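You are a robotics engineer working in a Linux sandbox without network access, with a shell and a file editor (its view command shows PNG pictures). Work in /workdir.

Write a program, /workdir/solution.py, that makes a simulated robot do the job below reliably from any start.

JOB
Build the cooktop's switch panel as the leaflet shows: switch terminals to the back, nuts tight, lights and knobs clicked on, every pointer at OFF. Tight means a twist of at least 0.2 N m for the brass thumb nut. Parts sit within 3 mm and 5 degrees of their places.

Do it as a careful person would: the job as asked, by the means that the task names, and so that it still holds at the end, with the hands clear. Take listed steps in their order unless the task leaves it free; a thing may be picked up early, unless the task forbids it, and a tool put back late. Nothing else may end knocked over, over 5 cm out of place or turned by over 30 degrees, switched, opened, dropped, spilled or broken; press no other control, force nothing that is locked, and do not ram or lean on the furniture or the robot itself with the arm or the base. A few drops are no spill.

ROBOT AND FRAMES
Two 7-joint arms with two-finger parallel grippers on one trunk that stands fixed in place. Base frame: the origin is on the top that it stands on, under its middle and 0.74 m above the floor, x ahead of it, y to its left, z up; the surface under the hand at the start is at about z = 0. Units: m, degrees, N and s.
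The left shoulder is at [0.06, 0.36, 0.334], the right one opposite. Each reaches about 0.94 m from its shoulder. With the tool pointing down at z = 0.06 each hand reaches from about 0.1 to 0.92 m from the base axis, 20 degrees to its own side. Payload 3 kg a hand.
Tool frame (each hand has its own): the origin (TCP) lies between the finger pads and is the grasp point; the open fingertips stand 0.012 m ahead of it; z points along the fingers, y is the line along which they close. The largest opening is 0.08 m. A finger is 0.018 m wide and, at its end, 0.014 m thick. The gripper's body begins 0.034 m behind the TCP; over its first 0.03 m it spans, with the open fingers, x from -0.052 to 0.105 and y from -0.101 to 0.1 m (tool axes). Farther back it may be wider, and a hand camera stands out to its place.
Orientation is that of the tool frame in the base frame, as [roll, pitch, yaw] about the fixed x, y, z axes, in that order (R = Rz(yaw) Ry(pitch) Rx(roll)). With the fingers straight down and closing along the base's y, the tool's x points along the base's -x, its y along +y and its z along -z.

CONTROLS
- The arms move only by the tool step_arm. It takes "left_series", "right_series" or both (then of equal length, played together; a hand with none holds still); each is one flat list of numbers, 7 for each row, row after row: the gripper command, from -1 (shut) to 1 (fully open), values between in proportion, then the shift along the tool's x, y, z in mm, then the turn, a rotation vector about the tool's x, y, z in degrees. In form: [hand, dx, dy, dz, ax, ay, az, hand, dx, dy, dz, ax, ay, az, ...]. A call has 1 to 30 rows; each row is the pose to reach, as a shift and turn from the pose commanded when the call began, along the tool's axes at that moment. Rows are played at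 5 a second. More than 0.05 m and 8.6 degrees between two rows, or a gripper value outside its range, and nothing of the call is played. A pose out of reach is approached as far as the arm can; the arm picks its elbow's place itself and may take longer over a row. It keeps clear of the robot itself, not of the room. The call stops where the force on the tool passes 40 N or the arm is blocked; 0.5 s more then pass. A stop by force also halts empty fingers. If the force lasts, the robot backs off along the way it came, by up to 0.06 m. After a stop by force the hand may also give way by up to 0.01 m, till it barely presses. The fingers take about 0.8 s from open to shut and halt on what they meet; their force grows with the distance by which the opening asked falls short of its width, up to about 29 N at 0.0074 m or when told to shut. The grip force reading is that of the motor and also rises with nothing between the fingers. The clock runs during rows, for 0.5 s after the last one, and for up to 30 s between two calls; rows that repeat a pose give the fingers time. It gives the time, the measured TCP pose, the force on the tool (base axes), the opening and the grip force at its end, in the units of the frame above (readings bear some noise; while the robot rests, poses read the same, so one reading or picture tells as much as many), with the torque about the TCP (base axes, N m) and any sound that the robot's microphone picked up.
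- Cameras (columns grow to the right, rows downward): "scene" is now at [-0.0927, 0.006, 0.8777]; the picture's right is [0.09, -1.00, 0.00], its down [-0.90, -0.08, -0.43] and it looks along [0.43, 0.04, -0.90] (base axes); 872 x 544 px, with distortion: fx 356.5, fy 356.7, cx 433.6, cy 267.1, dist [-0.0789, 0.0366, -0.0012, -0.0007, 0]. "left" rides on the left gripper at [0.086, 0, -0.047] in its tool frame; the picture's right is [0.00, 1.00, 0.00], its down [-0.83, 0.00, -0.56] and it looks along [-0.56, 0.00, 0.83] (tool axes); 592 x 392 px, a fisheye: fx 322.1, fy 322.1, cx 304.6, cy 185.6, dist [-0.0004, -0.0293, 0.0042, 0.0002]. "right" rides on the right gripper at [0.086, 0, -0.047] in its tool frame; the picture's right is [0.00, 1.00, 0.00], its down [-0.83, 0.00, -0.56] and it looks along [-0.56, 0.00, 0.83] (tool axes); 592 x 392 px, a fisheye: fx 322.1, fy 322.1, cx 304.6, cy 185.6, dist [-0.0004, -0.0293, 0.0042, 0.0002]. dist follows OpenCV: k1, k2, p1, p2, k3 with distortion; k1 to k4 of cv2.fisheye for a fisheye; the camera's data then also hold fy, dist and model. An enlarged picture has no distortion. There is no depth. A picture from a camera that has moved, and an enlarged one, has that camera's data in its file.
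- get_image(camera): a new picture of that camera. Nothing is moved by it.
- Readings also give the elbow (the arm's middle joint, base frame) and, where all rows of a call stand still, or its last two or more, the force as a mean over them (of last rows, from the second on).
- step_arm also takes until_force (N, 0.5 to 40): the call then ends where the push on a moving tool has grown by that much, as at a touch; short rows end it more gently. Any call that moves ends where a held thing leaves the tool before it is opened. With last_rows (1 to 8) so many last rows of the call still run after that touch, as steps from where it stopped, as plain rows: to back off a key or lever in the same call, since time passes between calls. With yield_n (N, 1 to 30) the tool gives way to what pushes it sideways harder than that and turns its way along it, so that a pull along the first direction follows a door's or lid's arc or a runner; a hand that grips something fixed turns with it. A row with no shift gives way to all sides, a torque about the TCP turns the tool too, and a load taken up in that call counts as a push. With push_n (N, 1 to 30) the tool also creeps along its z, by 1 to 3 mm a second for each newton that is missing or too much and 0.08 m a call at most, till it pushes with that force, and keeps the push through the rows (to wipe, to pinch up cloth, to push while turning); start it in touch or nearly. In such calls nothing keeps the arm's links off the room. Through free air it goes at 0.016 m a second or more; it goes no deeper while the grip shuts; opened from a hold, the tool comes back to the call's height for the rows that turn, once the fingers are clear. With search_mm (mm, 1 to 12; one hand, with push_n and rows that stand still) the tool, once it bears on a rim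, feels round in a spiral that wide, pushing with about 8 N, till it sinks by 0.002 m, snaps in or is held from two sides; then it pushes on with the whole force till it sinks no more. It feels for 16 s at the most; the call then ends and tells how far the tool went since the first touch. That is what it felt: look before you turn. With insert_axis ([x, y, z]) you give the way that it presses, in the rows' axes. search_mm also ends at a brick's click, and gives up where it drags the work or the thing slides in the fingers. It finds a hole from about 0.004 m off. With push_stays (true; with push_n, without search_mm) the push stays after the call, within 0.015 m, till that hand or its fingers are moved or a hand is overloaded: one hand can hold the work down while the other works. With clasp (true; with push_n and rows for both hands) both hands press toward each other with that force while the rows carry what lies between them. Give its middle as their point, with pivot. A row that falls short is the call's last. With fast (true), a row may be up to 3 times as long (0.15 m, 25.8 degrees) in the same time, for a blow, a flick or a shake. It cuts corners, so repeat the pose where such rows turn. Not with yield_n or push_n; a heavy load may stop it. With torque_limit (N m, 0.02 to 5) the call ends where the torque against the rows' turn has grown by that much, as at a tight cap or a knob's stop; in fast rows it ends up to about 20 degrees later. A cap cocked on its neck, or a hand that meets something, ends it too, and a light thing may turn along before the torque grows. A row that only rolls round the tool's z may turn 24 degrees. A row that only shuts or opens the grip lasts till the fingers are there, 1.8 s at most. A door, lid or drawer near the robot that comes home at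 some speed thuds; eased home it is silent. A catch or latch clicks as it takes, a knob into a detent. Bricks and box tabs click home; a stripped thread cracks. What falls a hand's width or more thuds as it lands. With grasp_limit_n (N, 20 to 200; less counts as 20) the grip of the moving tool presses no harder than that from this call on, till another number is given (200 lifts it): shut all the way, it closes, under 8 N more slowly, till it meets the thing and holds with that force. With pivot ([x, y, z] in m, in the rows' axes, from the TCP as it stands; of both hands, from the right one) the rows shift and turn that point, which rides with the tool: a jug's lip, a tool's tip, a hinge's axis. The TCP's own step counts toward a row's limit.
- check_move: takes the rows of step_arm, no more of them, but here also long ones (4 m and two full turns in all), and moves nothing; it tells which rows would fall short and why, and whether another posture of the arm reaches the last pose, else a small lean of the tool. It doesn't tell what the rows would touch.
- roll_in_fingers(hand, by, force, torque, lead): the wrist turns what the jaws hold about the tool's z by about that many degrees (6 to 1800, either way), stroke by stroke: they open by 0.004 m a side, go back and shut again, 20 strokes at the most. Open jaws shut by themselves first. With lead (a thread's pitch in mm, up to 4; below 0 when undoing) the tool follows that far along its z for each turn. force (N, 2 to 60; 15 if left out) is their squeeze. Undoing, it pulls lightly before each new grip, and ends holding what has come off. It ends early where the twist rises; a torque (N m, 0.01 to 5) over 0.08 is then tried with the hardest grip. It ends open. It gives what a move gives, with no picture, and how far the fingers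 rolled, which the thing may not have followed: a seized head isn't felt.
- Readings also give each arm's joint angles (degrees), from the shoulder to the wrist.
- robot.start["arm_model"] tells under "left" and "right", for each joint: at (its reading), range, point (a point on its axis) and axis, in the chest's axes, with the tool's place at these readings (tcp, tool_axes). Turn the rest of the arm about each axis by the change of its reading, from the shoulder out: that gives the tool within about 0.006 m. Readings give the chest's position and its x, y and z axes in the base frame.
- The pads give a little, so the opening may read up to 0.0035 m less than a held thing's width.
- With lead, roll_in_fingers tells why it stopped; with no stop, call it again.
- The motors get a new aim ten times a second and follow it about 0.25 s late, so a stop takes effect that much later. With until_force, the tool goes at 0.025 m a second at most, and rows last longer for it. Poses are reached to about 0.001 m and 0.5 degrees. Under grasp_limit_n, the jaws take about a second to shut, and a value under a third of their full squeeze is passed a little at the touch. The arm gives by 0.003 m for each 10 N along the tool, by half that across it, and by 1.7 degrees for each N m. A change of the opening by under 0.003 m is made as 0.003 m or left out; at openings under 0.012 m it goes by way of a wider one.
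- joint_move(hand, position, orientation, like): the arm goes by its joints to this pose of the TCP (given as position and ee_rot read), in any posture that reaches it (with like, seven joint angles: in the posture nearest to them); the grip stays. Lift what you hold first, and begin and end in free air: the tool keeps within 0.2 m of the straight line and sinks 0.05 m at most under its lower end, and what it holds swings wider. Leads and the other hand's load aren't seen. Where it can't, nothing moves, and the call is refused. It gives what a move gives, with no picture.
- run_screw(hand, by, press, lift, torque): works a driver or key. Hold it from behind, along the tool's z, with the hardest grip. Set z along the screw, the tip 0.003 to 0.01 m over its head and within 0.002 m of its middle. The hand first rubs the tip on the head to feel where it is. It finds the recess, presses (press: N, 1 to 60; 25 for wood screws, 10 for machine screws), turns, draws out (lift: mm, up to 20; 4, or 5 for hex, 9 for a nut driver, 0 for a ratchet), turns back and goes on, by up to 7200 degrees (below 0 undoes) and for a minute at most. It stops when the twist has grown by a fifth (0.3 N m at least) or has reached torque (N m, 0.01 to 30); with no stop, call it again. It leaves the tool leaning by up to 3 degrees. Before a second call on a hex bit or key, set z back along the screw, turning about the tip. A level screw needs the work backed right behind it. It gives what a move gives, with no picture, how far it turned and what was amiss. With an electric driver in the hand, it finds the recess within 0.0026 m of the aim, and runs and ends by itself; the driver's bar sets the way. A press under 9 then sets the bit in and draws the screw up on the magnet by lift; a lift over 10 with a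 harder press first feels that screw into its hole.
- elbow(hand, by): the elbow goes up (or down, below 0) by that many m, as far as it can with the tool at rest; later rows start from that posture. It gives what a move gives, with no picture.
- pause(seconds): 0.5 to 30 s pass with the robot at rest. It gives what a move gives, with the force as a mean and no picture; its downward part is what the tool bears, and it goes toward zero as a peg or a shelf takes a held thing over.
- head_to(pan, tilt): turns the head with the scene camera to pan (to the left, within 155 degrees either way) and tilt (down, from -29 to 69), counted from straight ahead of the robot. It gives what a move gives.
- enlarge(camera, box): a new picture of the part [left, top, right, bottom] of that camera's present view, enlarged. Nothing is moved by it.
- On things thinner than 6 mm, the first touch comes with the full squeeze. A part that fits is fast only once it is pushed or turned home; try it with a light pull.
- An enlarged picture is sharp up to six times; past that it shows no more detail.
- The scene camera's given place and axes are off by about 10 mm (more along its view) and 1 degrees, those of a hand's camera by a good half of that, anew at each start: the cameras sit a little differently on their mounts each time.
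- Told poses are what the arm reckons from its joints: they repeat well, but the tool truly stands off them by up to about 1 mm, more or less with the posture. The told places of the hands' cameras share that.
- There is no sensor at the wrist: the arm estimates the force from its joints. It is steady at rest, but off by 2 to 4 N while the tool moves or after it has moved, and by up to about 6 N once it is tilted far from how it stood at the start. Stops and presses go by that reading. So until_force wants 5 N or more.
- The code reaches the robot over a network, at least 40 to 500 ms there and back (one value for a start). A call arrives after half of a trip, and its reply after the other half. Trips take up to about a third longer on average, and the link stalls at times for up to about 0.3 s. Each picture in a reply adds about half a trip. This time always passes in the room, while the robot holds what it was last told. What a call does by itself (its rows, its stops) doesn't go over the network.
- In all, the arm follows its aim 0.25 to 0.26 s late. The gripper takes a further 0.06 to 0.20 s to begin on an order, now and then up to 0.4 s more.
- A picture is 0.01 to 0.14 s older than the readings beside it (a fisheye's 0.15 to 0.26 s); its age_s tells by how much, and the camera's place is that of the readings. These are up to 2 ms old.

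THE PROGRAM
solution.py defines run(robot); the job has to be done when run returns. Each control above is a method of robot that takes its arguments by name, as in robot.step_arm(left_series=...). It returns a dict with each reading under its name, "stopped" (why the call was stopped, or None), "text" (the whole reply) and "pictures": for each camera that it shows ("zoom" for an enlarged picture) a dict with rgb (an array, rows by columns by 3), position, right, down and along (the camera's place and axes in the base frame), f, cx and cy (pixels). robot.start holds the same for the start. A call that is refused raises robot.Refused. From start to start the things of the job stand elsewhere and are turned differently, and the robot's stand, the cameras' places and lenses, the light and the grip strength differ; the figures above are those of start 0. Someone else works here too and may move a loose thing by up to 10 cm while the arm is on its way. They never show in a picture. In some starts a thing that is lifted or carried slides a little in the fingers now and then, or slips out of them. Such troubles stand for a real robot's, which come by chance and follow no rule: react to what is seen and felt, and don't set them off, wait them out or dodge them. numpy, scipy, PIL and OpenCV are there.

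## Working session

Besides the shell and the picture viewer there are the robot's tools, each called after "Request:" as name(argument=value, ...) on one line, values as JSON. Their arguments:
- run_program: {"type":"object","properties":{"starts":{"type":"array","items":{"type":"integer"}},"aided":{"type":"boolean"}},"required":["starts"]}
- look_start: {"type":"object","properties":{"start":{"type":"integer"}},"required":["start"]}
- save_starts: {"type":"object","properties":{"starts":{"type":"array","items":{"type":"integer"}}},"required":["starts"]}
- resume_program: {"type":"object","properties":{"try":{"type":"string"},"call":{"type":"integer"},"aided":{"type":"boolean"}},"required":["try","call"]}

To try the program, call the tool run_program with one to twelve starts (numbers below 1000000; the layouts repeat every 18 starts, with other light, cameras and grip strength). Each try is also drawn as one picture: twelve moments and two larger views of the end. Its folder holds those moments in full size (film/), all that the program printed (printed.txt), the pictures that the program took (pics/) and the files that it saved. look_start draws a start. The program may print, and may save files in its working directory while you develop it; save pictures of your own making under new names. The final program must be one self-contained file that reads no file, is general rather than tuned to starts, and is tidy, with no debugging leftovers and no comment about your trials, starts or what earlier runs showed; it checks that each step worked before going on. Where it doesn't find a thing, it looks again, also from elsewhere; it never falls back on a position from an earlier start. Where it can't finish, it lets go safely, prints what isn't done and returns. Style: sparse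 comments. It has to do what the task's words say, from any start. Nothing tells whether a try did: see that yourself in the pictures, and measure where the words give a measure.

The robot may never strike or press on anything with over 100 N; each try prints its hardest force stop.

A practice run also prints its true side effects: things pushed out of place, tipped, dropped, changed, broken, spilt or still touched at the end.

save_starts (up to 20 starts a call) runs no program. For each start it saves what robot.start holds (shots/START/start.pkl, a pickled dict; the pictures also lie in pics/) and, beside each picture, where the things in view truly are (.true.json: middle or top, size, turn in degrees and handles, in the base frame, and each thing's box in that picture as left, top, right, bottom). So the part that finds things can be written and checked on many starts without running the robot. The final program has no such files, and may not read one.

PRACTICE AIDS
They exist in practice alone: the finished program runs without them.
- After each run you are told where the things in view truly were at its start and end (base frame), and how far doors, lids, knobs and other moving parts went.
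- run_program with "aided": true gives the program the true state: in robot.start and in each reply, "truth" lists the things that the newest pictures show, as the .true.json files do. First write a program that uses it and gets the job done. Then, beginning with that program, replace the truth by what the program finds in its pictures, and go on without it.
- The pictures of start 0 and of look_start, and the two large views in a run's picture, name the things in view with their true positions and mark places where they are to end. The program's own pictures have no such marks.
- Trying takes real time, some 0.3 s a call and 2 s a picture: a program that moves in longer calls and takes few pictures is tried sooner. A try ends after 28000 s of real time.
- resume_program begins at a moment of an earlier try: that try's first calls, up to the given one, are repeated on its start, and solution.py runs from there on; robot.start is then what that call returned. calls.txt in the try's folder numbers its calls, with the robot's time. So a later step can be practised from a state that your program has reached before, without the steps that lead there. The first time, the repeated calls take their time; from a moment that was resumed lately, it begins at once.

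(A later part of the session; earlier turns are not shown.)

```bash
cd /workdir; cat dev/view.py dev/sight.py
```

```text
from plan import *


# ---------------------------------------------------------------- pictures

def ramp(values, low, high):
    return np.clip((values - low) / (high - low), 0, 1)


def best_of(score, centre, spread, count=600, rounds=4, enough=0.0):
    """Random search for the highest score, narrowing round by round."""
    random = np.random.default_rng(0)
    for i in range(rounds):
        trials = centre + np.multiply(spread, 0.4 ** i) * random.uniform(-1, 1, (count, len(centre)))
        trials[0] = centre
        values = score(trials)
        centre = trials[values.argmax()]
        if values.max() < enough:
            break
    return centre, values.max()


class View:
    """A picture and the camera that took it; screens are solids in the way."""

    def __init__(self, picture, screens=()):
        self.rgb, self.screens = picture["rgb"], list(screens)
        self.size = np.array(self.rgb.shape[1::-1])
        self.focus = np.array([picture["f"], picture.get("fy", picture["f"])])
        self.centre = np.array([picture["cx"], picture["cy"]])
        self.model, self.dist = picture.get("model"), picture.get("dist")
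        axes = Rotation.from_matrix(np.stack([picture[k] for k in ("right", "down", "along")], 1)).as_matrix()
        self.told = self.pose = pose_of(np.array(picture["position"]) * 1000, axes)
        self.smooth = cv2.GaussianBlur(self.rgb.astype(np.float32), (0, 0), 0.9)

    def project(self, points, pose=None):
        p = carry(inv(self.pose if pose is None else pose), points)
        x = p[..., :2] / np.maximum(p[..., 2:], 1)
        if self.model == "fisheye":
            r = norm(x, axis=-1, keepdims=True) + 1e-9
            t = np.arctan(r)
            x = x / r * t * np.polyval([*self.dist[::-1], 1], t * t)
        elif self.model == "radial":
            x = x * np.polyval([self.dist[1], self.dist[0], 1], (x * x).sum(-1, keepdims=True))
        return x * self.focus + self.centre

    def shows(self, pixels, margin=2):
        return ((pixels > margin) & (pixels < self.size - 1 - margin)).all(-1)

    def hidden(self, points):
        return np.any([np.zeros(len(points))] + [s.hides(self.pose[:3, 3], points, 1) for s in self.screens], 0)

    def sample(self, image, points):
        """An image's values at a table of points; NaN outside it."""
        pixels = self.project(points).astype(np.float32)
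        return cv2.remap(image, pixels, None, cv2.INTER_LINEAR, borderValue=np.nan)

    def colours(self):
        """How much each pixel is of each colour, judged against the bench's wood."""
        red, green, blue = np.log(self.smooth + 6).transpose(2, 0, 1)
        a, b = red - green, green - blue
        woody = (a > 0.12) & (a < 0.45) & (b > 0.3) & (b < 0.85)
        a0, b0 = (float(np.median(np.r_[c[woody], [usual] * 3000])) for c, usual in ((a, 0.27), (b, 0.55)))
        a, b = a - a0, b - b0
        wood = ramp(np.hypot((a - 0.3 * b) / 0.12, b / 0.33), 1.3, 0.7)
        small = cv2.resize(np.dstack([wood * green, wood + 1e-4]), None, fx=0.1, fy=0.1, interpolation=cv2.INTER_AREA)
        small = cv2.GaussianBlur(small, (0, 0), 5)
        light = green - cv2.resize(small[..., 0] / small[..., 1], tuple(self.size))
        red = ramp(a - 0.45 * b, 0.15, 0.4)
        grey = ramp(b, -0.15, -0.35) * (1 - red)
        brass = ramp(b, 0.15, 0.42)
        dark = ramp(light, -0.35, -0.75)
        lamp = np.maximum(ramp(a - 0.45 * b, 0.4, 0.7), brass * ramp(a, 0.15, 0.3))
        return {"wood": wood, "solid": 1 - wood, "grey": grey * ramp(light, -1.1, -0.7), "red": red, "lamp": lamp,
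                "brass": brass * ramp(a, 0.35, 0.2), "brown": ramp(a - 0.45 * b, 0.1, 0.22),
                "black": (0.5 + 0.5 * dark) * ramp(b, -0.1, -0.3) * (1 - red), "hole": np.maximum(dark, lamp)}

    def share(self, colour, points):
        return np.nan_to_num(self.sample(self.colours[colour], points[None])).mean()

    def likeness(self, kind, places, z):
        """How well places (x, y, yaw) of a kind of part match the picture."""
        axes, origins = spin("z", places[:, 2]).transpose(0, 2, 1), raised(places, z)[:, None]
        score = 1
        for colour, weight, points in kind.looks:
            points = points @ axes + origins
            if colour == "bench":
                top = points + [0, 0, min(kind.height, 24)]
                values = np.fmax(self.sample(self.colours["wood"], points), self.sample(self.colours["wood"], top))
            else:
                values = self.sample(self.colours[colour], points)
            seen = np.maximum(np.isfinite(values).sum(1), 0.6 * values.shape[1])
            score = score * (0.02 + 0.98 * np.nansum(values, 1) / seen) ** weight
        return score

    def find(self, kind, xs, ys, z=0.0):
        """The likely poses of a kind of part within a part of the bench, with their scores."""
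        colour, _, key = kind.looks[0]
        middle = key.mean(0)
        radius = norm(key - middle, axis=1).max() + 2
        grid = np.stack(np.meshgrid(np.arange(*xs, 2.0), np.arange(*ys, 2.0), [z + middle[2]]), -1)[:, :, 0]
        plan = np.nan_to_num(self.sample(self.colours[colour], grid))
        blobs = cv2.GaussianBlur(plan, (0, 0), radius / 3.2) - cv2.GaussianBlur(plan, (0, 0), radius)
        peaks = (blobs > 0.05) & (blobs == cv2.dilate(blobs, np.ones((7, 7))))
        found = []
        for peak in grid[peaks][np.argsort(-blobs[peaks])[:25]]:
            def places(trials):
                return np.c_[trials[:, :2] - (spin("z", trials[:, 2]) @ middle)[:, :2], trials[:, 2]]

            best, score = best_of(lambda trials: self.likeness(kind, places(trials), z), raised(peak[None], 0)[0],
                                  (radius / 3 + 1, radius / 3 + 1, 180), enough=0.08)
            x, y, yaw = places(best[None])[0]
            if not self.hidden(peak[None])[0]:
                found.append((score, shift(x, y, z) @ turn("z", yaw)))
        return sorted(found, key=lambda hit: -hit[0])

    def outline(self, kind, pose):
        """The visible edges of a part: points in its frame, their pixels, normals and pixels per mm."""
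        eye = carry(inv(pose), self.pose[:3, 3])
        points, ways = (np.vstack(e) for e in zip(*(solid.edges(eye) for solid in kind.solids)))
        world = carry(pose, points)
        pixels = self.project(world)
        along = self.project(carry(pose, points + 0.1 * ways)) - pixels
        seen = self.shows(pixels, 6) & ~self.hidden(world)
        for solid in kind.solids:
            seen &= ~solid.hides(eye, points)
        normals = along[:, ::-1] * [1, -1] / (norm(along, axis=1)[:, None] + 1e-9)
        scale = self.focus[0] / carry(inv(self.pose), world)[:, 2]
        return points[seen], pixels[seen], normals[seen], scale[seen]

    def contrast(self, pixels, normals, steps, count):
        """The strength of an edge at so many steps to each side of each pixel."""
        across = np.arange(-count - 2, count + 3)[:, None] * (normals * steps[:, None])[:, None]
        values = cv2.remap(self.smooth, (pixels[:, None] + across).astype(np.float32), None, cv2.INTER_LINEAR,
                           borderMode=cv2.BORDER_REPLICATE)
        change = values[:, 4:] - values[:, :-4]
        return norm(change - 0.6 * change.mean(2, keepdims=True), axis=2)

    def trace(self, kind, pose, reach=0.6):
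        """The picture's edges next to a part's: its points, the pixels found, normals, weights and share found."""
        points, pixels, normals, scale = self.outline(kind, pose)
        if len(points) < 12:
            return points, pixels, normals, 0 * scale, 0.0
        steps = np.maximum(scale * reach / 6, 0.4)
        strength = self.contrast(pixels, normals, steps, 6)
        peak, top = strength.argmax(1), strength.max(1)
        mass = np.maximum(strength - 0.6 * top[:, None], 0) * (abs(np.arange(13) - peak[:, None]) < 4) + 1e-9
        offsets = mass @ np.arange(-6, 7) / mass.sum(1)
        good = (abs(peak - 6) < 6) & (top > 4)
        found = pixels + (offsets * steps)[:, None] * normals
        return points, found, normals, good / (steps * 6), np.mean(good & (abs(offsets) < 3.5))

    def misfit(self, traced, pose, camera=None):
        points, found, normals, weights, _ = traced
        return ((self.project(carry(pose, points), camera) - found) * normals).sum(1) * weights

    def fit(self, kind, pose, freedom, frame=None):
        """Moves a pose, within a twist about frame, till the part's edges match; gives the share that do."""
        freedom = np.array(freedom, float)
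        frame = pose if frame is None else frame

        def moved(v):
            return frame @ twist(v * freedom) @ inv(frame) @ pose

        v = np.zeros(6)
        for spread in (1, 0.3):
            points, pixels, normals, scale = self.outline(kind, moved(v))
            if len(points) < 12:
                return pose, 0.0
            rates = np.array([((self.project(carry(moved(v + 0.01 * e), points)) - pixels) * normals).sum(1) * 100
                              for e in np.eye(6)])
            steps = np.maximum(scale * 0.12, 0.5)
            count = int(min(np.max(abs(rates).sum(0) * spread / steps), 150)) + 8
            strength = self.contrast(pixels, normals, steps, count)
            strength = cv2.GaussianBlur(strength / (strength + 12), (0, 1), 1 + count / 20)

            def score(trials):
                index = np.clip(np.round(trials @ rates / steps).astype(int) + count, 0, 2 * count)
                return strength[np.arange(len(points)), index].mean(1)

            v = v + best_of(score, np.zeros(6), spread * (freedom > 0), 2500)[0]
        for _ in range(2):
            traced = self.trace(kind, moved(v))
            v = least_squares(lambda w: np.r_[self.misfit(traced, moved(w)), 0.3 * w], v,
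                              loss="cauchy", f_scale=0.3).x
        return moved(v), self.trace(kind, moved(v))[4]
from view import *


# ----------------------------------------------------------------- looking

NEEDED = {"brown switch": 2, "white switch": 2, "plate": 1, "nut": 2, "red light": 1, "orange light": 1,
          "ring": 4, "knob": 4, "holder": 1}
LOOSE = [(SWITCH, 0), (PLATE, 16), (PLATE, 0), (NUT, 0), (RING, 0), (KNOB, 0), (LYING_LIGHT, 0), (HOLDER, 0)]
HOLES = [shift(0, y, 20) for y in (-22, 22)]


def leeway(kind, length, angle):
    """A twist within the plane that a part rests on."""
    round_ = kind.symmetric and kind is not LYING_LIGHT
    return length, length, 0, 0, 0, 0 if round_ else min(angle, 100 * length / np.ptp(kind.cloud[:, 1]))


def overlap(a, b):
    return any((abs(carry(inv(p.pose), q.pose[:3, 3])[:2] - p.kind.middle) < p.kind.half + 5).all()
               for p, q in ((a, b), (b, a))) and {a.kind, b.kind} not in ({HOLDER, LIGHT}, {PLATE, REST})


def recognise(view, kind, pose):
    """The part that a likely pose shows, fitted to its edges."""
    pose, support = view.fit(kind, pose, leeway(kind, 3, 10))
    place = np.array([[*pose[:2, 3], heading(pose[:3, 0]) + yaw] for yaw in (0, 90, 180, 270)])
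    scores = view.likeness(kind, place, pose[2, 3])
    if kind is SWITCH:
        fits = [view.fit(kind, pose @ turn("z", yaw), leeway(kind, 1.5, 3)) for yaw in (0, 90, 180, 270)]
        best = np.argmax(scores * [share for _, share in fits])
        (pose, support), scores = fits[best], scores[best:]
    if not leeway(kind, 1, 1)[5]:
        pose = shift(*pose[:3, 3])
    part = Part(kind, pose, score=np.sqrt(scores[0]) * support)
    if kind is SWITCH:
        part.colour = "brown" if view.share("brown", carry(pose, kind.looks[1][2])) > 0.3 else "white"
    elif kind in (LIGHT, LYING_LIGHT):
        part.colour = "red" if view.share("red", carry(pose, kind.looks[0][2])) > 0.5 else "orange"
    return part


class Sight(Planner):
    """Keeps track of where the parts are."""

    def __init__(self, robot):
        super().__init__(robot)
        self.lenses, self.mounts, self.panels = {}, {}, {}
        self.errors = {camera: np.zeros(6) for camera in ("scene", "left", "right")}
        self.panel = self.leaflet = None

    def picture(self, camera):
        self.lenses[camera] = view = View(self.call("get_image", camera=camera)["pictures"][camera])
        view.pose = view.told @ twist(self.errors[camera])
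        return view

    def look(self, arm, point, radii, screens=()):
        """An enlarged picture of a box around a point, from an arm's camera or else the head's."""
        camera = arm.side if arm else "scene"
        lens = self.lenses.get(camera) or self.picture(camera)
        if arm:
            lens.told = arm.pose @ self.mounts.setdefault(camera, inv(arm.pose) @ lens.told)
            screens = [*screens] + [box(*zip(low, high)).moved(arm.pose)
                                    for low, high, _ in zip(*hand_boxes(arm.gap))][:6]
        corners = point + np.multiply(radii, list(itertools.product((-1, 0, 1), repeat=3)))
        pixels = np.clip(lens.project(corners, lens.told @ twist(self.errors[camera])), 0, lens.size)
        if np.ptp(pixels, axis=0).min() < 20:
            raise Trouble("what is to be looked at is out of view")
        frame = np.r_[pixels.min(0), pixels.max(0)].astype(int).tolist()
        view = View(self.call("enlarge", camera=camera, box=frame)["pictures"]["zoom"], screens)
        view.pose = view.told @ twist(self.errors[camera])
        return view

    def blocked(self, eye, points, postures):
        """Which points the robot's own body hides from an eye."""
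        balls = np.vstack([POLE[:8, 1:]] + [np.c_[arm.balls(joints), arm.body[:, 4]][arm.body[:, 0] < 7]
                                           for arm, joints in zip(self.arms, postures)])
        ways, to_balls = points - eye, balls[:, :3] - eye
        along = np.clip(ways @ to_balls.T / (ways ** 2).sum(1)[:, None], 0, 1)
        return (norm(along[..., None] * ways[:, None] - to_balls, axis=2) < balls[:, 3] + 8).any(1)

    def vantage(self, arms, point, distance, yaws=range(0, 360, 45)):
        """The easiest way to point a hand at a point from a distance."""
        for leans in ((10,), (-10, 30), (45,)):
            ways = []
            for arm, yaw, lean in itertools.product(arms, yaws, leans):
                tool = shift(*point) @ turn("z", yaw) @ DOWN @ turn("y", lean) @ shift(z=-distance)
                way = arm.lowest(tool) > TRAVEL_FLOOR and self.way_along(arm, [tool])
                if way:
                    postures = [way.joints if a is arm else self.parking(a, tool[:3, 3]) for a in self.arms]
                    if not self.blocked(carry(tool, (86, 0, -47)), np.array([point]), postures)[0]:
                        way.cost += 0.15 * abs(way.joints - arm.joints).max()
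                        ways.append(way)
            if ways:
                return cheapest(ways)
        return None

    def correct(self, camera, sightings, pose, doubt):
        """Fits a camera's place on its mount, and the pose of what it saw, to traced edges."""
        def misfit(v):
            moved = pose @ shift(*v[6:8]) @ turn("z", v[8])
            return np.concatenate([v / doubt] + [view.misfit(traced, moved, view.told @ twist(v[:6]))
                                                 * 8 / np.sqrt(len(traced[0])) for view, traced in sightings])

        v = least_squares(misfit, np.r_[self.errors[camera], 0, 0, 0]).x
        self.errors[camera] = v[:6]
        return pose @ shift(*v[6:8]) @ turn("z", v[8])

    def calibrate(self, arm, part):
        """Finds how the hand's camera sits by looking at a part from several sides; gives the part's pose."""
        pose, sightings = part.pose, []
        radii = np.r_[part.kind.half + 25, 20]
        for yaw in sorted(range(0, 360, 45), key=lambda yaw: (yaw + 45) % 360):
            count = len(sightings)
            aside = (0, 1, -1)[count % 3] * 0.3 * part.kind.half[1]
            way = self.vantage([arm], carry(pose, (0, aside, 15)), (110, 190)[count % 2] if count else 270, [yaw])
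            try:
                if not way:
                    continue
                self.enter(way)
                view = self.look(arm, pose[:3, 3], np.minimum(radii, 110) if count else radii + 45)
            except Trouble:
                continue
            seen = pose
            if not count:
                hits = view.find(part.kind, *((c - 210, c + 210) for c in pose[:2, 3]), pose[2, 3])
                seen = next((hit for score, hit in hits if score > 0.1 and apart(hit, pose)[0] < 90), pose)
            seen, _ = view.fit(part.kind, seen, np.add(leeway(part.kind, 9, 6), (0, 0, 9, 0, 0, 0)))
            seen, support = view.fit(part.kind, seen, (1.5, 1.5, 1.5, 1, 1, 1))
            if support > 0.45:
                sightings.append((view, view.trace(part.kind, seen)))
                if not count:
                    pose = shift(*seen[:2, 3], pose[2, 3]) @ turn("z", heading(seen[:3, 0]))
                pose = self.correct(arm.side, sightings, pose, [6, 6, 6, 0.6, 0.6, 0.6, 99, 99, 99])
        return pose if len(sightings) > 2 else None

    def prepare(self, arm, part=None):
        """Calibrates an arm's camera before its first use: on the panel if it gets there, else on a part."""
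        if arm.side in self.panels:
            return
        seen = self.calibrate(arm, self.panel)
        if seen is None and (part is None or self.calibrate(arm, part) is None):
            raise Trouble(f"the {arm.side} camera could not be calibrated")
        self.panels[arm.side] = self.panel.pose if seen is None else seen

    def stow(self):
        for arm in sorted(self.arms, key=lambda arm: arm.parked):
            self.travel(arm, STOWED)

    def find_panel(self):
        self.stow()
        for pan, tilt in ((-10, 62), (-35, 60), (20, 64), (-10, 50)):
            self.call("head_to", pan=pan, tilt=tilt)
            hits = self.picture("scene").find(PANEL, (0, 700), (-1000, 1000))
            if hits and hits[0][0] > 0.06:
                view = self.look(None, hits[0][1][:3, 3], (130, 230, 20))
                pose, support = view.fit(PANEL, hits[0][1], leeway(PANEL, 5, 2))
                if support > 0.4:
                    self.panel = Part(PANEL, pose, fixed=True)
                    self.parts.append(self.panel)
                    return view.trace(PANEL, pose), view
        raise Trouble("the panel was not found")

    def find_leaflet(self, view):
        view.pose = view.told @ twist(self.errors["scene"])
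        guess = np.r_[carry(self.panel.pose, (260, 0, 0))[:2], heading(self.panel.pose[:3, 0])]
        (x, y, yaw), _ = best_of(lambda places: view.likeness(LEAFLET, places, 0), guess, (130, 190, 20), 6000, 5)
        self.leaflet = view.fit(LEAFLET, shift(x, y) @ turn("z", yaw), leeway(LEAFLET, 8, 2))[0]
        self.furnish(self.panel.pose, self.leaflet)

    def orient(self):
        """Finds the panel, and by it how the head's camera sits."""
        traced, view = self.find_panel()
        self.find_leaflet(self.lenses["scene"])
        tiles = self.tiles()
        arms = sorted(self.arms, key=lambda arm: abs(norm(self.panel.spot - arm.shoulder[:2]) - 480))
        self.prepare(arms[0])
        self.panel.pose = self.panels[arms[0].side]
        self.correct("scene", [(view, traced)], self.panel.pose, [10, 10, 12, 1, 1, 0.6, 0.2, 0.2, 0.05])
        self.find_leaflet(self.lenses["scene"])
        return self.survey(tiles)

    def tiles(self):
        centres = carry(self.panel.pose, [(x, y, 0) for y in (0, 330, -400) for x in (190, -130)])
        return [(self.look(None, centre, (225, 230, 10)), centre) for centre in centres]

    def survey(self, tiles):
        """Notes what the head's pictures show; gives the spots of the bench that they leave unseen."""
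        for view, centre in tiles:
            view.pose = view.told @ twist(self.errors["scene"])
            self.note(view, centre, 260)
        spots = self.spots()
        hidden = [self.blocked(view.pose[:3, 3], spots + step, [STOWED] * 2) for step in circle(25, 0, count=4)]
        return spots[np.any(hidden, 0)]

    def spots(self):
        spots = carry(self.panel.pose, area(WORK_X, WORK_Y, 0, 30))
        return spots[np.min([norm(spots[:, :2] - arm.shoulder[:2], axis=1) for arm in self.arms], 0) > 105]

    def on_bench(self, part):
        x, y, _ = carry(inv(self.panel.pose), part.pose[:3, 3])
        depth, side, _ = carry(inv(self.leaflet), part.pose[:3, 3])
        return (WORK_X[0] - 60 < x < WORK_X[1] + 50 and WORK_Y[0] < y < WORK_Y[1] + 80
                and (depth < 0 or abs(side) > 210))

    def note(self, view, centre, radius):
        """Updates the list of parts from a picture; gives those that it shows."""
        xs, ys = ((c - radius, c + radius) for c in centre[:2])
        hits = [(kind, Part(kind, pose)) for kind, z in LOOSE for score, pose in view.find(kind, xs, ys, z)
                if score > 0.2]
        seen = [recognise(view, kind, hit.pose) for kind, hit in hits
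                if self.on_bench(hit) and not any(p.fixed and overlap(p, hit) for p in self.parts)]
        for holder in [p for p in seen + self.parts if p.kind is HOLDER and p.score > 0.35]:
            for hole in (holder.pose @ hole for hole in HOLES):
                if view.share("lamp", carry(hole, LIGHT.looks[0][2])) > 0.4:
                    seen.append(recognise(view, LIGHT, hole))
        shown = []
        for part in sorted(seen, key=lambda part: -part.score):
            if part.score < 0.35 or any(overlap(part, other) for other in shown):
                continue
            rivals = [other for other in self.parts if overlap(part, other)]
            same = next((other for other in rivals if other.kind is part.kind), None)
            if same and (view.screens or part.score > same.score):
                same.pose, same.colour, same.score = part.pose, part.colour, part.score
            elif not same and all(part.score > other.score for other in rivals):
                self.parts = [other for other in self.parts if other not in rivals] + [part]
                same = part
            shown += [same] if same else []
        return shown

    def count(self, name):
        return sum(part.name == name for part in self.parts)

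    def sweep(self, spots, enough, views):
        """Looks at spots of the bench with the hands' cameras till enough is found."""
        for _ in range(views):
            if enough() or not len(spots):
                break
            near = norm(spots[:, None] - spots, axis=2) < 130
            point = spots[near.sum(1).argmax()]
            done = norm(spots - point, axis=1) < 45
            arms = [arm for arm in self.arms if arm.side in self.panels]
            yaws = self.random.uniform(0, 45) + np.arange(0, 360, 45)
            way = self.vantage(arms, point, 240, yaws) or self.vantage(self.arms, point, 240, yaws)
            try:
                if way:
                    self.enter(way)
                    view = self.look(way.arm, point, (150, 150, 10))
                    self.note(view, point, 220)
                    around_ = [spots + step for step in circle(25, 10, count=4)]
                    done |= (norm(spots - point, axis=1) < 190) & np.all(
                        [view.shows(view.project(s)) & ~view.hidden(s)
                         & ~self.blocked(view.pose[:3, 3], s, [arm.joints for arm in self.arms]) for s in around_], 0)
            except Trouble as trouble:
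                print(f"A look failed: {trouble}.")
            spots = spots[~done]

    def search(self, name, last_seen):
        """Looks for a part: where it was last seen, then from the head, then all over from the hands."""
        def found():
            return any(part.name == name and not part.fixed for part in self.parts)

        spots = self.spots()
        if last_seen is not None:
            self.sweep(spots[norm(spots[:, :2] - last_seen, axis=1) < 140], found, 3)
        if not found():
            self.stow()
            self.sweep(self.survey(self.tiles()), found, 8)
            self.sweep(spots, found, 25)
        return found()
```

```bash
cd /workdir; cat dev/job.py dev/tru.py dev/t_find.py dev/ov.py dev/mont.py solution.py
```

```text
from sight import *


# ---------------------------------------------------------------- assembly

class Step:
    """A part's seat in the panel's frame.

    Heights over the seat: rise, where the part is still clear; stop, where the hand lets go, within slack.
    """

    def __init__(self, name, kind, seat, rise, stop, slack):
        self.name, self.kind, self.seat = name, kind, shift(*seat)
        self.rise, self.stop, self.slack = rise, stop, slack

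    def __str__(self):
        return f"the {self.name} at {self.seat[1, 3]:+.0f} mm"


STEPS = ([Step(f"{colour} switch", SWITCH, (0, y, 14.5), 14, 0, 2) for colour, y in zip(["brown", "white"] * 2, SEATS)]
         + [Step("plate", PLATE, (0, 0, 41.7), 29, 0, 1.5)]
         + [Step("nut", NUT, (0, y, 44.7), 17, 6, 2.5) for y in POSTS]
         + [Step(f"{colour} light", LIGHT, (17, y, 44.7), 18, 8.5, 2) for colour, y in LAMPS.items()]
         + [Step("ring", RING, (0, y, 44.7), 26, 0, 1.3) for y in SEATS]
         + [Step("knob", KNOB, (0, y, 54), 17, 1.3, 3) for y in SEATS])
TORQUE = 0.4


class Load:
    """A part in a hand; held is its pose in the tool's frame."""

    def __init__(self, arm, part, grasp):
        self.arm, self.part, self.grasp, self.held = arm, part, grasp, inv(grasp.pose)
        self.gap = self.staging = None
        self.failures = 0

    def __enter__(self):
        self.before = self.arm.body
        self.arm.bear(carry(self.held, self.part.kind.cloud[::5]))

    def __exit__(self, *_):
        self.arm.body = self.before


class Job(Sight):
    def __init__(self, robot):
        super().__init__(robot)
        self.load = self.last_seen = None

    # Choosing

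    def way_to_seat(self, load, step, cloud):
        seat = self.panels.get(load.arm.side, self.panel.pose) @ step.seat @ shift(z=step.stop)
        ways = []
        with load:
            for yaw in range(0, 360, 15 if load.part.kind is LYING_LIGHT else 30) if step.kind.symmetric else [0]:
                tool = seat @ turn("z", yaw) @ inv(load.held @ load.part.kind.body)
                ways.append(self.way_to(load.arm, tool, load.grasp.width + 7, cloud, step.rise - step.stop))
        return cheapest(ways)

    def pickups(self, part, fitting, bound=lambda: np.inf):
        cloud = self.cloud(part)
        for grasp in part.kind.grasps:
            for arm in self.arms if grasp.fits >= fitting and grasp.cost < bound() else ():
                way = self.way_to(arm, part.pose @ grasp.pose, grasp.opening, cloud)
                if way:
                    way.cost += grasp.cost
                    yield Load(arm, part, grasp), way

    def direct(self, parts, step):
        """The easiest way to take one of the parts straight to its seat: cost, load and way to it."""
        best, seats = (np.inf, None, None), {}
        for part in parts:
            for load, way in self.pickups(part, True, lambda: best[0]):
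                if way.cost < best[0]:
                    key = (load.arm, part.kind, None if part.kind.symmetric else load.grasp)
                    if key not in seats:
                        seats[key] = self.way_to_seat(load, step, self.cloud(part))
                    if seats[key] and way.cost + seats[key].cost < best[0]:
                        best = (way.cost + seats[key].cost, load, way)
        return best

    def free_places(self, part):
        """Poses for a part on the open bench, the handiest first."""
        spots = carry(self.panel.pose, area((-200, 200), (-500, 400), 0, 50))
        room = cKDTree(self.cloud(part)[:, :2]).query(spots[:, :2])[0] - norm(part.kind.half)
        reach = np.array([norm(spots[:, :2] - arm.shoulder[:2], axis=1) for arm in self.arms])
        cost = (0.2 * norm(spots[:, :2] - part.spot, axis=1) + 0.2 * norm(spots[:, :2] - self.panel.spot, axis=1)
                + abs(reach - 470).min(0) + 2 * np.maximum(100 - room, 0))
        usable = (room > 30) & (reach.min(0) > 220) & (norm(spots, axis=1) > 200)
        yaws = range(0, 360, 45) if leeway(part.kind, 1, 1)[5] else [0]
        return [[shift(*spots[i]) @ turn("z", yaw) for yaw in yaws] for i in np.argsort(cost) if usable[i]]

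    def way_to_bench(self, load, pose):
        with load:
            return self.way_to(load.arm, pose @ inv(load.held), load.grasp.width + 7, self.cloud(load.part))

    def indirect(self, parts, step):
        """As direct, but by way of a free place on the bench where the part can be grasped anew."""
        best = (np.inf, None, None)
        for part in parts:
            pickups = []
            for load, way in self.pickups(part, False, lambda: min([w.cost for _, w in pickups] + [200]) + 25):
                pickups.append((load, way))
            pickups = sorted(pickups, key=lambda pickup: pickup[1].cost)[:6]
            start, tried = part.pose, 0
            for poses in self.free_places(part)[:25] if pickups else ():
                for pose in poses:
                    part.pose = pose
                    onward = self.direct([part], step)[0]
                    part.pose = start
                    for load, way in pickups:
                        down = way.cost + onward < best[0] and self.way_to_bench(load, pose)
                        if down and way.cost + onward + down.cost < best[0]:
                            best, load.staging = (way.cost + onward + down.cost, load, way), pose
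                tried += best[1] is not None
                if tried > 1:
                    return best
        return best

    # Handling

    def pick(self, load, way):
        arm, part, grasp = load.arm, load.part, load.grasp
        self.prepare(arm, part)
        self.enter(way)
        if arm.opening < 80:
            self.grip(arm, 80)
        name, expected = part.name, part.pose
        radius = 130 if part.kind is PLATE else 80
        if part not in self.note(self.look(arm, expected[:3, 3], (radius, radius, 15)), part.spot, radius + 40):
            self.parts, self.last_seen = [p for p in self.parts if p is not part], part.spot
            raise Trouble(f"the {name} is not where it was")
        poses = [shift(*(part.pose - expected)[:3, 3]) @ pose for pose in way.poses]
        poses = [pose_of(pose[:3, 3] + (part.pose @ grasp.pose - poses[-1])[:3, 3], (part.pose @ grasp.pose)[:3, :3])
                 for pose in poses]
        if (part.name != name or max(apart(expected, part.pose)) > 15
                or not self.hand_clear(poses, grasp.opening, self.cloud(part)) or not self.reachable(arm, poses[1:])):
            self.barred.append(way)
            raise Trouble(f"the {name} lies otherwise than thought")
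        self.grip(arm, grasp.opening)
        self.retreat = poses[1::-1]
        if not (self.glide(arm, poses[1]) and self.glide(arm, poses[2], speed=25, until_force=10)):
            self.barred.append(way)
            raise Trouble(f"the hand did not get down to the {name}")
        self.grip(arm, 0)
        if abs(arm.gap + 1 - grasp.width) > 2.5:
            self.grip(arm, grasp.opening)
            raise Trouble(f"the fingers missed the {name}")
        load.held[[0, 2], 3] = (inv(arm.pose) @ part.pose)[[0, 2], 3]
        self.load, load.gap = load, arm.gap
        self.parts.remove(part)
        if part.kind is PLATE and part.pose[2, 3] > 8:
            self.parts.append(Part(REST, shift(z=-16) @ part.pose, fixed=True))
        load.__enter__()
        self.glide(arm, *poses[1::-1], speed=80)
        self.feel()

    def feel(self):
        load = self.load
        if abs(load.arm.gap - load.gap) > 3:
            raise Trouble(f"the {load.part.name} slipped out of the fingers")

    def check_load(self):
        """Measures how the part now sits between the fingers."""
        self.feel()
        load, arm = self.load, self.load.arm
        kind, pose = load.part.kind, arm.pose @ load.held
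        radius = min(norm(kind.half) + 10, 110)
        view = self.look(arm, carry(pose, (*kind.middle, kind.height / 2)), (radius, radius, min(radius, 30)))
        pads = arm.pose @ shift(z=8.4)
        still, before = view.fit(kind, pose, (0.6, 0.6, 0.6, 0.5, 0.5, 0.5), pads)
        slid, after = view.fit(kind, pose, (6, 0.6, 6, 0.5, 10, 1), pads)
        self.report(locals())

    def report(self, a): pass

    def release(self, part):
        """Opens the hand and draws it back; the part stays as given."""
        arm = self.load.arm
        self.grip(arm, self.load.grasp.width + 8)
        arm.bear([])
        self.load = None
        self.parts.append(part)
        self.withdraw(arm)

    def withdraw(self, arm):
        """Back the way the hand came, up to where it can travel."""
        if self.retreat:
            self.glide(arm, shift(z=max(self.retreat[0][2, 3] - arm.aim[2, 3], 0)) @ arm.aim, self.retreat[1], speed=100)
        self.retreat = None

    def set_down(self):
        load = self.load
        places = itertools.chain([] if load.staging is None else [load.staging], *self.free_places(load.part))
        pose, way = next(((p, w) for p in places for w in [self.way_to_bench(load, p)] if w), (None, None))
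        if not way:
            raise Trouble(f"there is no room to put the {load.part.name} down")
        self.enter(way)
        self.feel()
        self.retreat = way.poses[1::-1]
        self.glide(load.arm, way.poses[1])
        self.glide(load.arm, shift(z=-0.5) @ way.poses[2], speed=20, until_force=5)
        self.feel()
        load.part.pose = pose
        self.release(load.part)

    def lower(self, step, tool):
        """Feeds the part in, feeling for the seat if it stops short."""
        arm = self.load.arm
        if not self.glide(arm, shift(z=step.rise - step.stop) @ tool, speed=60):
            raise Trouble(f"the hand did not get over the seat of {step}")
        self.glide(arm, shift(z=-1.5 * (step.kind is not LIGHT)) @ tool, speed=12, until_force=6)
        for _ in range(2):
            self.feel()
            if arm.pose[2, 3] - tool[2, 3] > step.slack:
                self.press(arm, 8, search_mm=4, insert_axis=(-arm.aim[2, :3]).tolist())
                if step.kind is SWITCH and arm.pose[2, 3] - tool[2, 3] < step.slack:
                    self.glide(arm, shift(z=arm.pose[2, 3] - tool[2, 3] + 0.5) @ tool, speed=10, until_force=8)
        if arm.pose[2, 3] - tool[2, 3] > step.slack:
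            raise Trouble(f"{step} did not go in")

    def tighten(self, step, tool):
        arm = self.load.arm
        for _ in range(6):
            reply = self.call("roll_in_fingers", hand=arm.side, by=1800, lead=1, torque=TORQUE)
            arm.aim, arm.opening = arm.pose, arm.gap
            if reply["stopped"]:
                break
        if "torque asked for" not in str(reply["stopped"]):
            raise Trouble(f"{step} did not get tight: {reply['stopped']}")

    def push_home(self, arm):
        self.press(arm, 30, rows=10)
        if not self.snapped:
            self.glide(arm, shift(z=-4) @ arm.aim, speed=5, until_force=8)
            self.glide(arm, shift(z=-12) @ arm.aim, speed=5, until_force=34)

    def press_light(self, part, step):
        cloud = self.cloud(part)
        way = cheapest(self.way_to(arm, self.panels[arm.side] @ step.seat @ turn("z", yaw) @ shift(z=22.5) @ DOWN, 0, cloud, 16)
                       for arm in self.arms if arm.side in self.panels for yaw in ANY_YAW)
        if not way:
            raise Trouble(f"no hand gets to {step}")
        self.enter(way)
        self.grip(way.arm, 0)
        self.retreat = way.poses[1::-1]
        self.glide(way.arm, way.poses[1])
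        self.glide(way.arm, way.poses[2], speed=15, until_force=5)
        self.push_home(way.arm)
        self.withdraw(way.arm)
        return way.arm

    def mount(self, step):
        load, arm = self.load, self.load.arm
        way = self.way_to_seat(load, step, self.cloud())
        load.failures += 1
        if not way:
            raise Trouble(f"the {arm.side} arm does not get to the seat of {step}")
        self.enter(way)
        aimed = way.poses[-1] @ load.held
        self.check_load()
        tool = aimed @ inv(load.held)
        self.retreat, self.snapped = way.poses[1::-1], False
        self.lower(step, tool)
        if step.kind is NUT:
            self.tighten(step, tool)
        if step.kind is KNOB:
            self.push_home(arm)
        part = Part(step.kind, self.panel.pose @ step.seat, load.part.colour, fixed=True)
        self.release(part)
        if step.kind is LIGHT:
            arm = self.press_light(part, step)
        if step.kind in (LIGHT, KNOB) and not self.snapped:
            print("NO SNAP")
        self.confirm(arm, part, step)

    def confirm(self, arm, part, step):
        seat = self.panels[arm.side] @ step.seat
        self.grip(arm, 80)
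        radius = min(norm(part.kind.half) + 12, 130)
        screens = [s for p in self.parts if p is not part and p.fixed and p.kind is not PANEL for s in p.solids]
        view = self.look(arm, carry(seat, (0, 0, part.kind.height / 2)), (radius, radius, 20))
        view.screens += [s for s in screens if s.top > s.low and s.cloud()[:, 2].max() > seat[2, 3] + 5]
        pose, support = view.fit(part.kind, seat, leeway(part.kind, 2.5, 5))
        self.report(locals())

    def recover(self):
        """Gets the hand clear after a mishap, and puts down a part that will not go in."""
        load = self.load
        arm = load.arm if load else min(self.arms, key=lambda arm: arm.pose[2, 3])
        if load and abs(arm.gap - load.gap) > 3:
            self.load, self.last_seen = None, arm.pose[:2, 3]
            arm.bear([])
        self.withdraw(arm)
        if self.load and load.failures > 1:
            self.set_down()

    def take(self, step):
        parts = [part for part in self.parts if part.name == step.name and not part.fixed]
        if not parts:
            if not self.search(step.name, self.last_seen):
                raise LookupError(f"no {step.name} was found")
            return
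        _, load, way = self.direct(parts, step)
        if not load:
            _, load, way = self.indirect(parts, step)
        if not load:
            self.barred = []
            raise Trouble(f"no way was found to take a {step.name}")
        self.pick(load, way)

    def do(self, step):
        for _ in range(20):
            try:
                if not self.load:
                    self.take(step)
                elif self.load.staging is not None:
                    self.set_down()
                else:
                    return self.mount(step)
            except Trouble as trouble:
                print(f"Trying again: {trouble}.")
                self.recover()
        raise LookupError(f"{step} could not be fitted")

    def begin(self):
        self.retreat = None
        unseen = self.orient()
        self.sweep(unseen, lambda: all(self.count(name) >= count for name, count in NEEDED.items()), 8)
from parts import *
import json,glob
def from_truth(things):
    out=[]
    for t in things:
        c=np.array(t['centre'])*1000;n=t['name'];Y=turn('z',t['yaw']+90);F=shift(c[0],c[1],0)@Y
        if 'switch' in n: out.append(Part(SWITCH,F@shift(-4.5,0,max(0,c[2]-26)),n.split()[0]))
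        elif 'plate' in n: out.append(Part(PLATE,F@shift(z=c[2]-2)))
        elif 'nut' in n: out.append(Part(NUT,F))
        elif 'ring' in n: out.append(Part(RING,F))
        elif 'knob' in n: out.append(Part(KNOB,F))
        elif 'light' in n:
            if c[2]>12: out.append(Part(LIGHT,F@shift(z=c[2]+1.75),n.split()[0]))
            else: out.append(Part(LYING_LIGHT,F@turn('z',90)@shift(-7),n.split()[0]))
    return out
def layout(s):
    T={}
    for f in glob.glob('/workdir/shots/%d/pics/*.true.json'%s):
        for t in json.load(open(f))['things']: T[t['name'],tuple(t['centre'])]=t
    return from_truth(T.values())
import sys,pickle,glob,time;sys.path.insert(0,'/workdir/dev')
from view import *
from mont import mont
KINDS=[(SWITCH,0,'switch'),(PLATE,16,'plate'),(NUT,0,'nut'),(RING,0,'ring'),(KNOB,0,'knob'),(LYING_LIGHT,0,'light'),(PANEL,0,'-'),(HOLDER,0,'-')]
def surveys():
    for f in sorted(glob.glob('/workdir/runs/02[78]*/survey.pkl'),key=lambda f:int(f.split('start')[1].split('/')[0])):
        yield int(f.split('start')[1].split('/')[0]),pickle.load(open(f,'rb'))[0]
def one(a):
    s,out=a;T={}
    for p,t in out:
        for x in t: T[x['name'],tuple(x['centre'])]=x
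    py=[x['centre'][1]*1000 for x in T.values() if 'plate' in x['name']][0];R=[]
    cells=[(x,y) for x in(170,510) for y in(420,0,-420,-840)]
    for i,((p,_),(x,y)) in enumerate(zip(out[1:],cells)):
        ys=(max(y-260,py-620),min(y+260,py+520))
        if ys[1]-ys[0]<60: continue
        v=View(p);v.pose=v.told@twist(pickle.load(open('/workdir/dev/scenecal.pkl','rb'))[s])
        for k,(kind,z,n) in enumerate(KINDS):
            for sc,pose in v.find(kind,(x-210,x+210),ys,z):
                if sc>.12:
                    pose,su=v.fit(kind,pose,(2.5,2.5,0,0,0,0 if kind in(NUT,RING) else 1.5 if kind in(PANEL,PLATE) else 10));R.append((k,sc**.5*su,pose,i+1,sc,su))
    return s,R,list(T.values())
if __name__=='__main__':
    import multiprocessing as mp;cv2.setNumThreads(1);t=time.time()
    res=mp.Pool(2).map(one,list(surveys()));pickle.dump(res,open('/tmp/find.pkl','wb'));print(time.time()-t)
    for k,(kind,z,n) in enumerate(KINDS):
        good=[];bad=[];miss=[]
        for s,R,T in res:
            T=[x for x in T if n in x['name'] and (n!='light' or (x['centre'][2]>.012)==(kind is LIGHT))];H=[r for r in R if r[0]==k]
            if n=='-':
                H=sorted(H,key=lambda r:-r[1]);good.append((round(H[0][1],2),s));bad+=[(round(r[1],2),s,np.round(r[4:],2).tolist(),r[2][:2,3].round().tolist()) for r in H if norm(r[2][:2,3]-H[0][2][:2,3])>20];continue
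            for x in T:
                m=[r for r in H if norm(r[2][:2,3]-np.array(x['centre'][:2])*1000)<12]
                (good if m else miss).append((round(max([r[1] for r in m]+[0]),2),s,m and np.round(max(m,key=lambda r:r[1])[4:],2).tolist(),(np.array(x['centre'][:2])*1000).round().tolist()))
            bad+=[(round(r[1],2),s,np.round(r[4:],2).tolist(),r[2][:2,3].round().tolist()) for r in H if all(norm(r[2][:2,3]-np.array(x['centre'][:2])*1000)>12 for x in T)]
        f=lambda L:str(L).replace('np.float64','').replace('np.float32','').replace('.0,',',').replace('.0]',']').replace(' ','')
        print(kind.name,'median',np.median([g[0] for g in good]),'low',f(sorted(good)[:4]),'\n   miss',f(miss),'\n   false',f(sorted(bad)[::-1][:4]))
from view import *
from mont import mont
import pickle
np.set_printoptions(precision=2,suppress=True,linewidth=200)
def overlay(v,items,text=''):
    im=v.rgb[...,::-1].copy()
    for kind,pose in items:
        for u in v.outline(kind,pose)[1]: cv2.circle(im,tuple((u*16).astype(int)),20,(0,255,0),-1,16,4)
    cv2.putText(im,text,(4,24),0,.8,(255,0,255),2);return im
def patches(v,kind,pose):
    out=[]
    for l in kind.looks:
        k=Kind('',kind.solids,[(l[0],1,l[2])]);out.append(v.likeness(k,np.array([[*pose[:2,3],heading(pose[:3,0])]]),pose[2,3])[0])
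    return np.array(out)
import sys,cv2,numpy as np,glob,os
def mont(files,cols,size,out='/workdir/pics/t.png'):
    ims=[]
    for f in files:
        im=cv2.imread(f) if isinstance(f,str) else f
        s=size/max(im.shape[:2]);im=cv2.resize(im,None,fx=s,fy=s,interpolation=cv2.INTER_AREA)
        if isinstance(f,str): cv2.putText(im,os.path.basename(f)[:-4],(4,16),0,.55,(0,255,0),1)
        ims.append(im)
    H=max(i.shape[0] for i in ims)
    ims=[cv2.copyMakeBorder(i,0,H-i.shape[0],0,size-i.shape[1],0) for i in ims]
    while len(ims)%cols: ims.append(np.zeros_like(ims[0]))
    cv2.imwrite(out,np.vstack([np.hstack(ims[i:i+cols]) for i in range(0,len(ims),cols)]))
if __name__=='__main__':
    d=glob.glob('/workdir/runs/%s*'%sys.argv[1])[0]
    fs=[]
    for n in sys.argv[4:]: fs+=sorted(glob.glob(d+'/'+n+'.png'))
    mont(fs,int(sys.argv[2]),int(sys.argv[3]))
import sys; sys.path.insert(0,'/workdir/dev')
from view import *
import pickle
STOWED=np.array([-10.,-62,0,132,0,120,0])
def run(robot):
    m=Planner(robot)
    for a in m.arms: m.travel(a,STOWED)
    m.call('head_to',pan=-10,tilt=62)
    r=m.call('get_image',camera='scene');raw=View(r['pictures']['scene']);out=[(r['pictures']['scene'],r.get('truth'))]
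    for x in (170,510):
        for y in (420,0,-420,-840):
            u=raw.project(lattice((x-200,x+200),(y-250,y+250),(0,0),100))
            box=np.r_[np.maximum(u.min(0),0),np.minimum(u.max(0),raw.size)].astype(int).tolist()
            r=m.call('enlarge',camera='scene',box=box);out.append((r['pictures']['zoom'],r.get('truth')))
    pickle.dump((out,[a.joints for a in m.arms]),open('survey.pkl','wb'))
```

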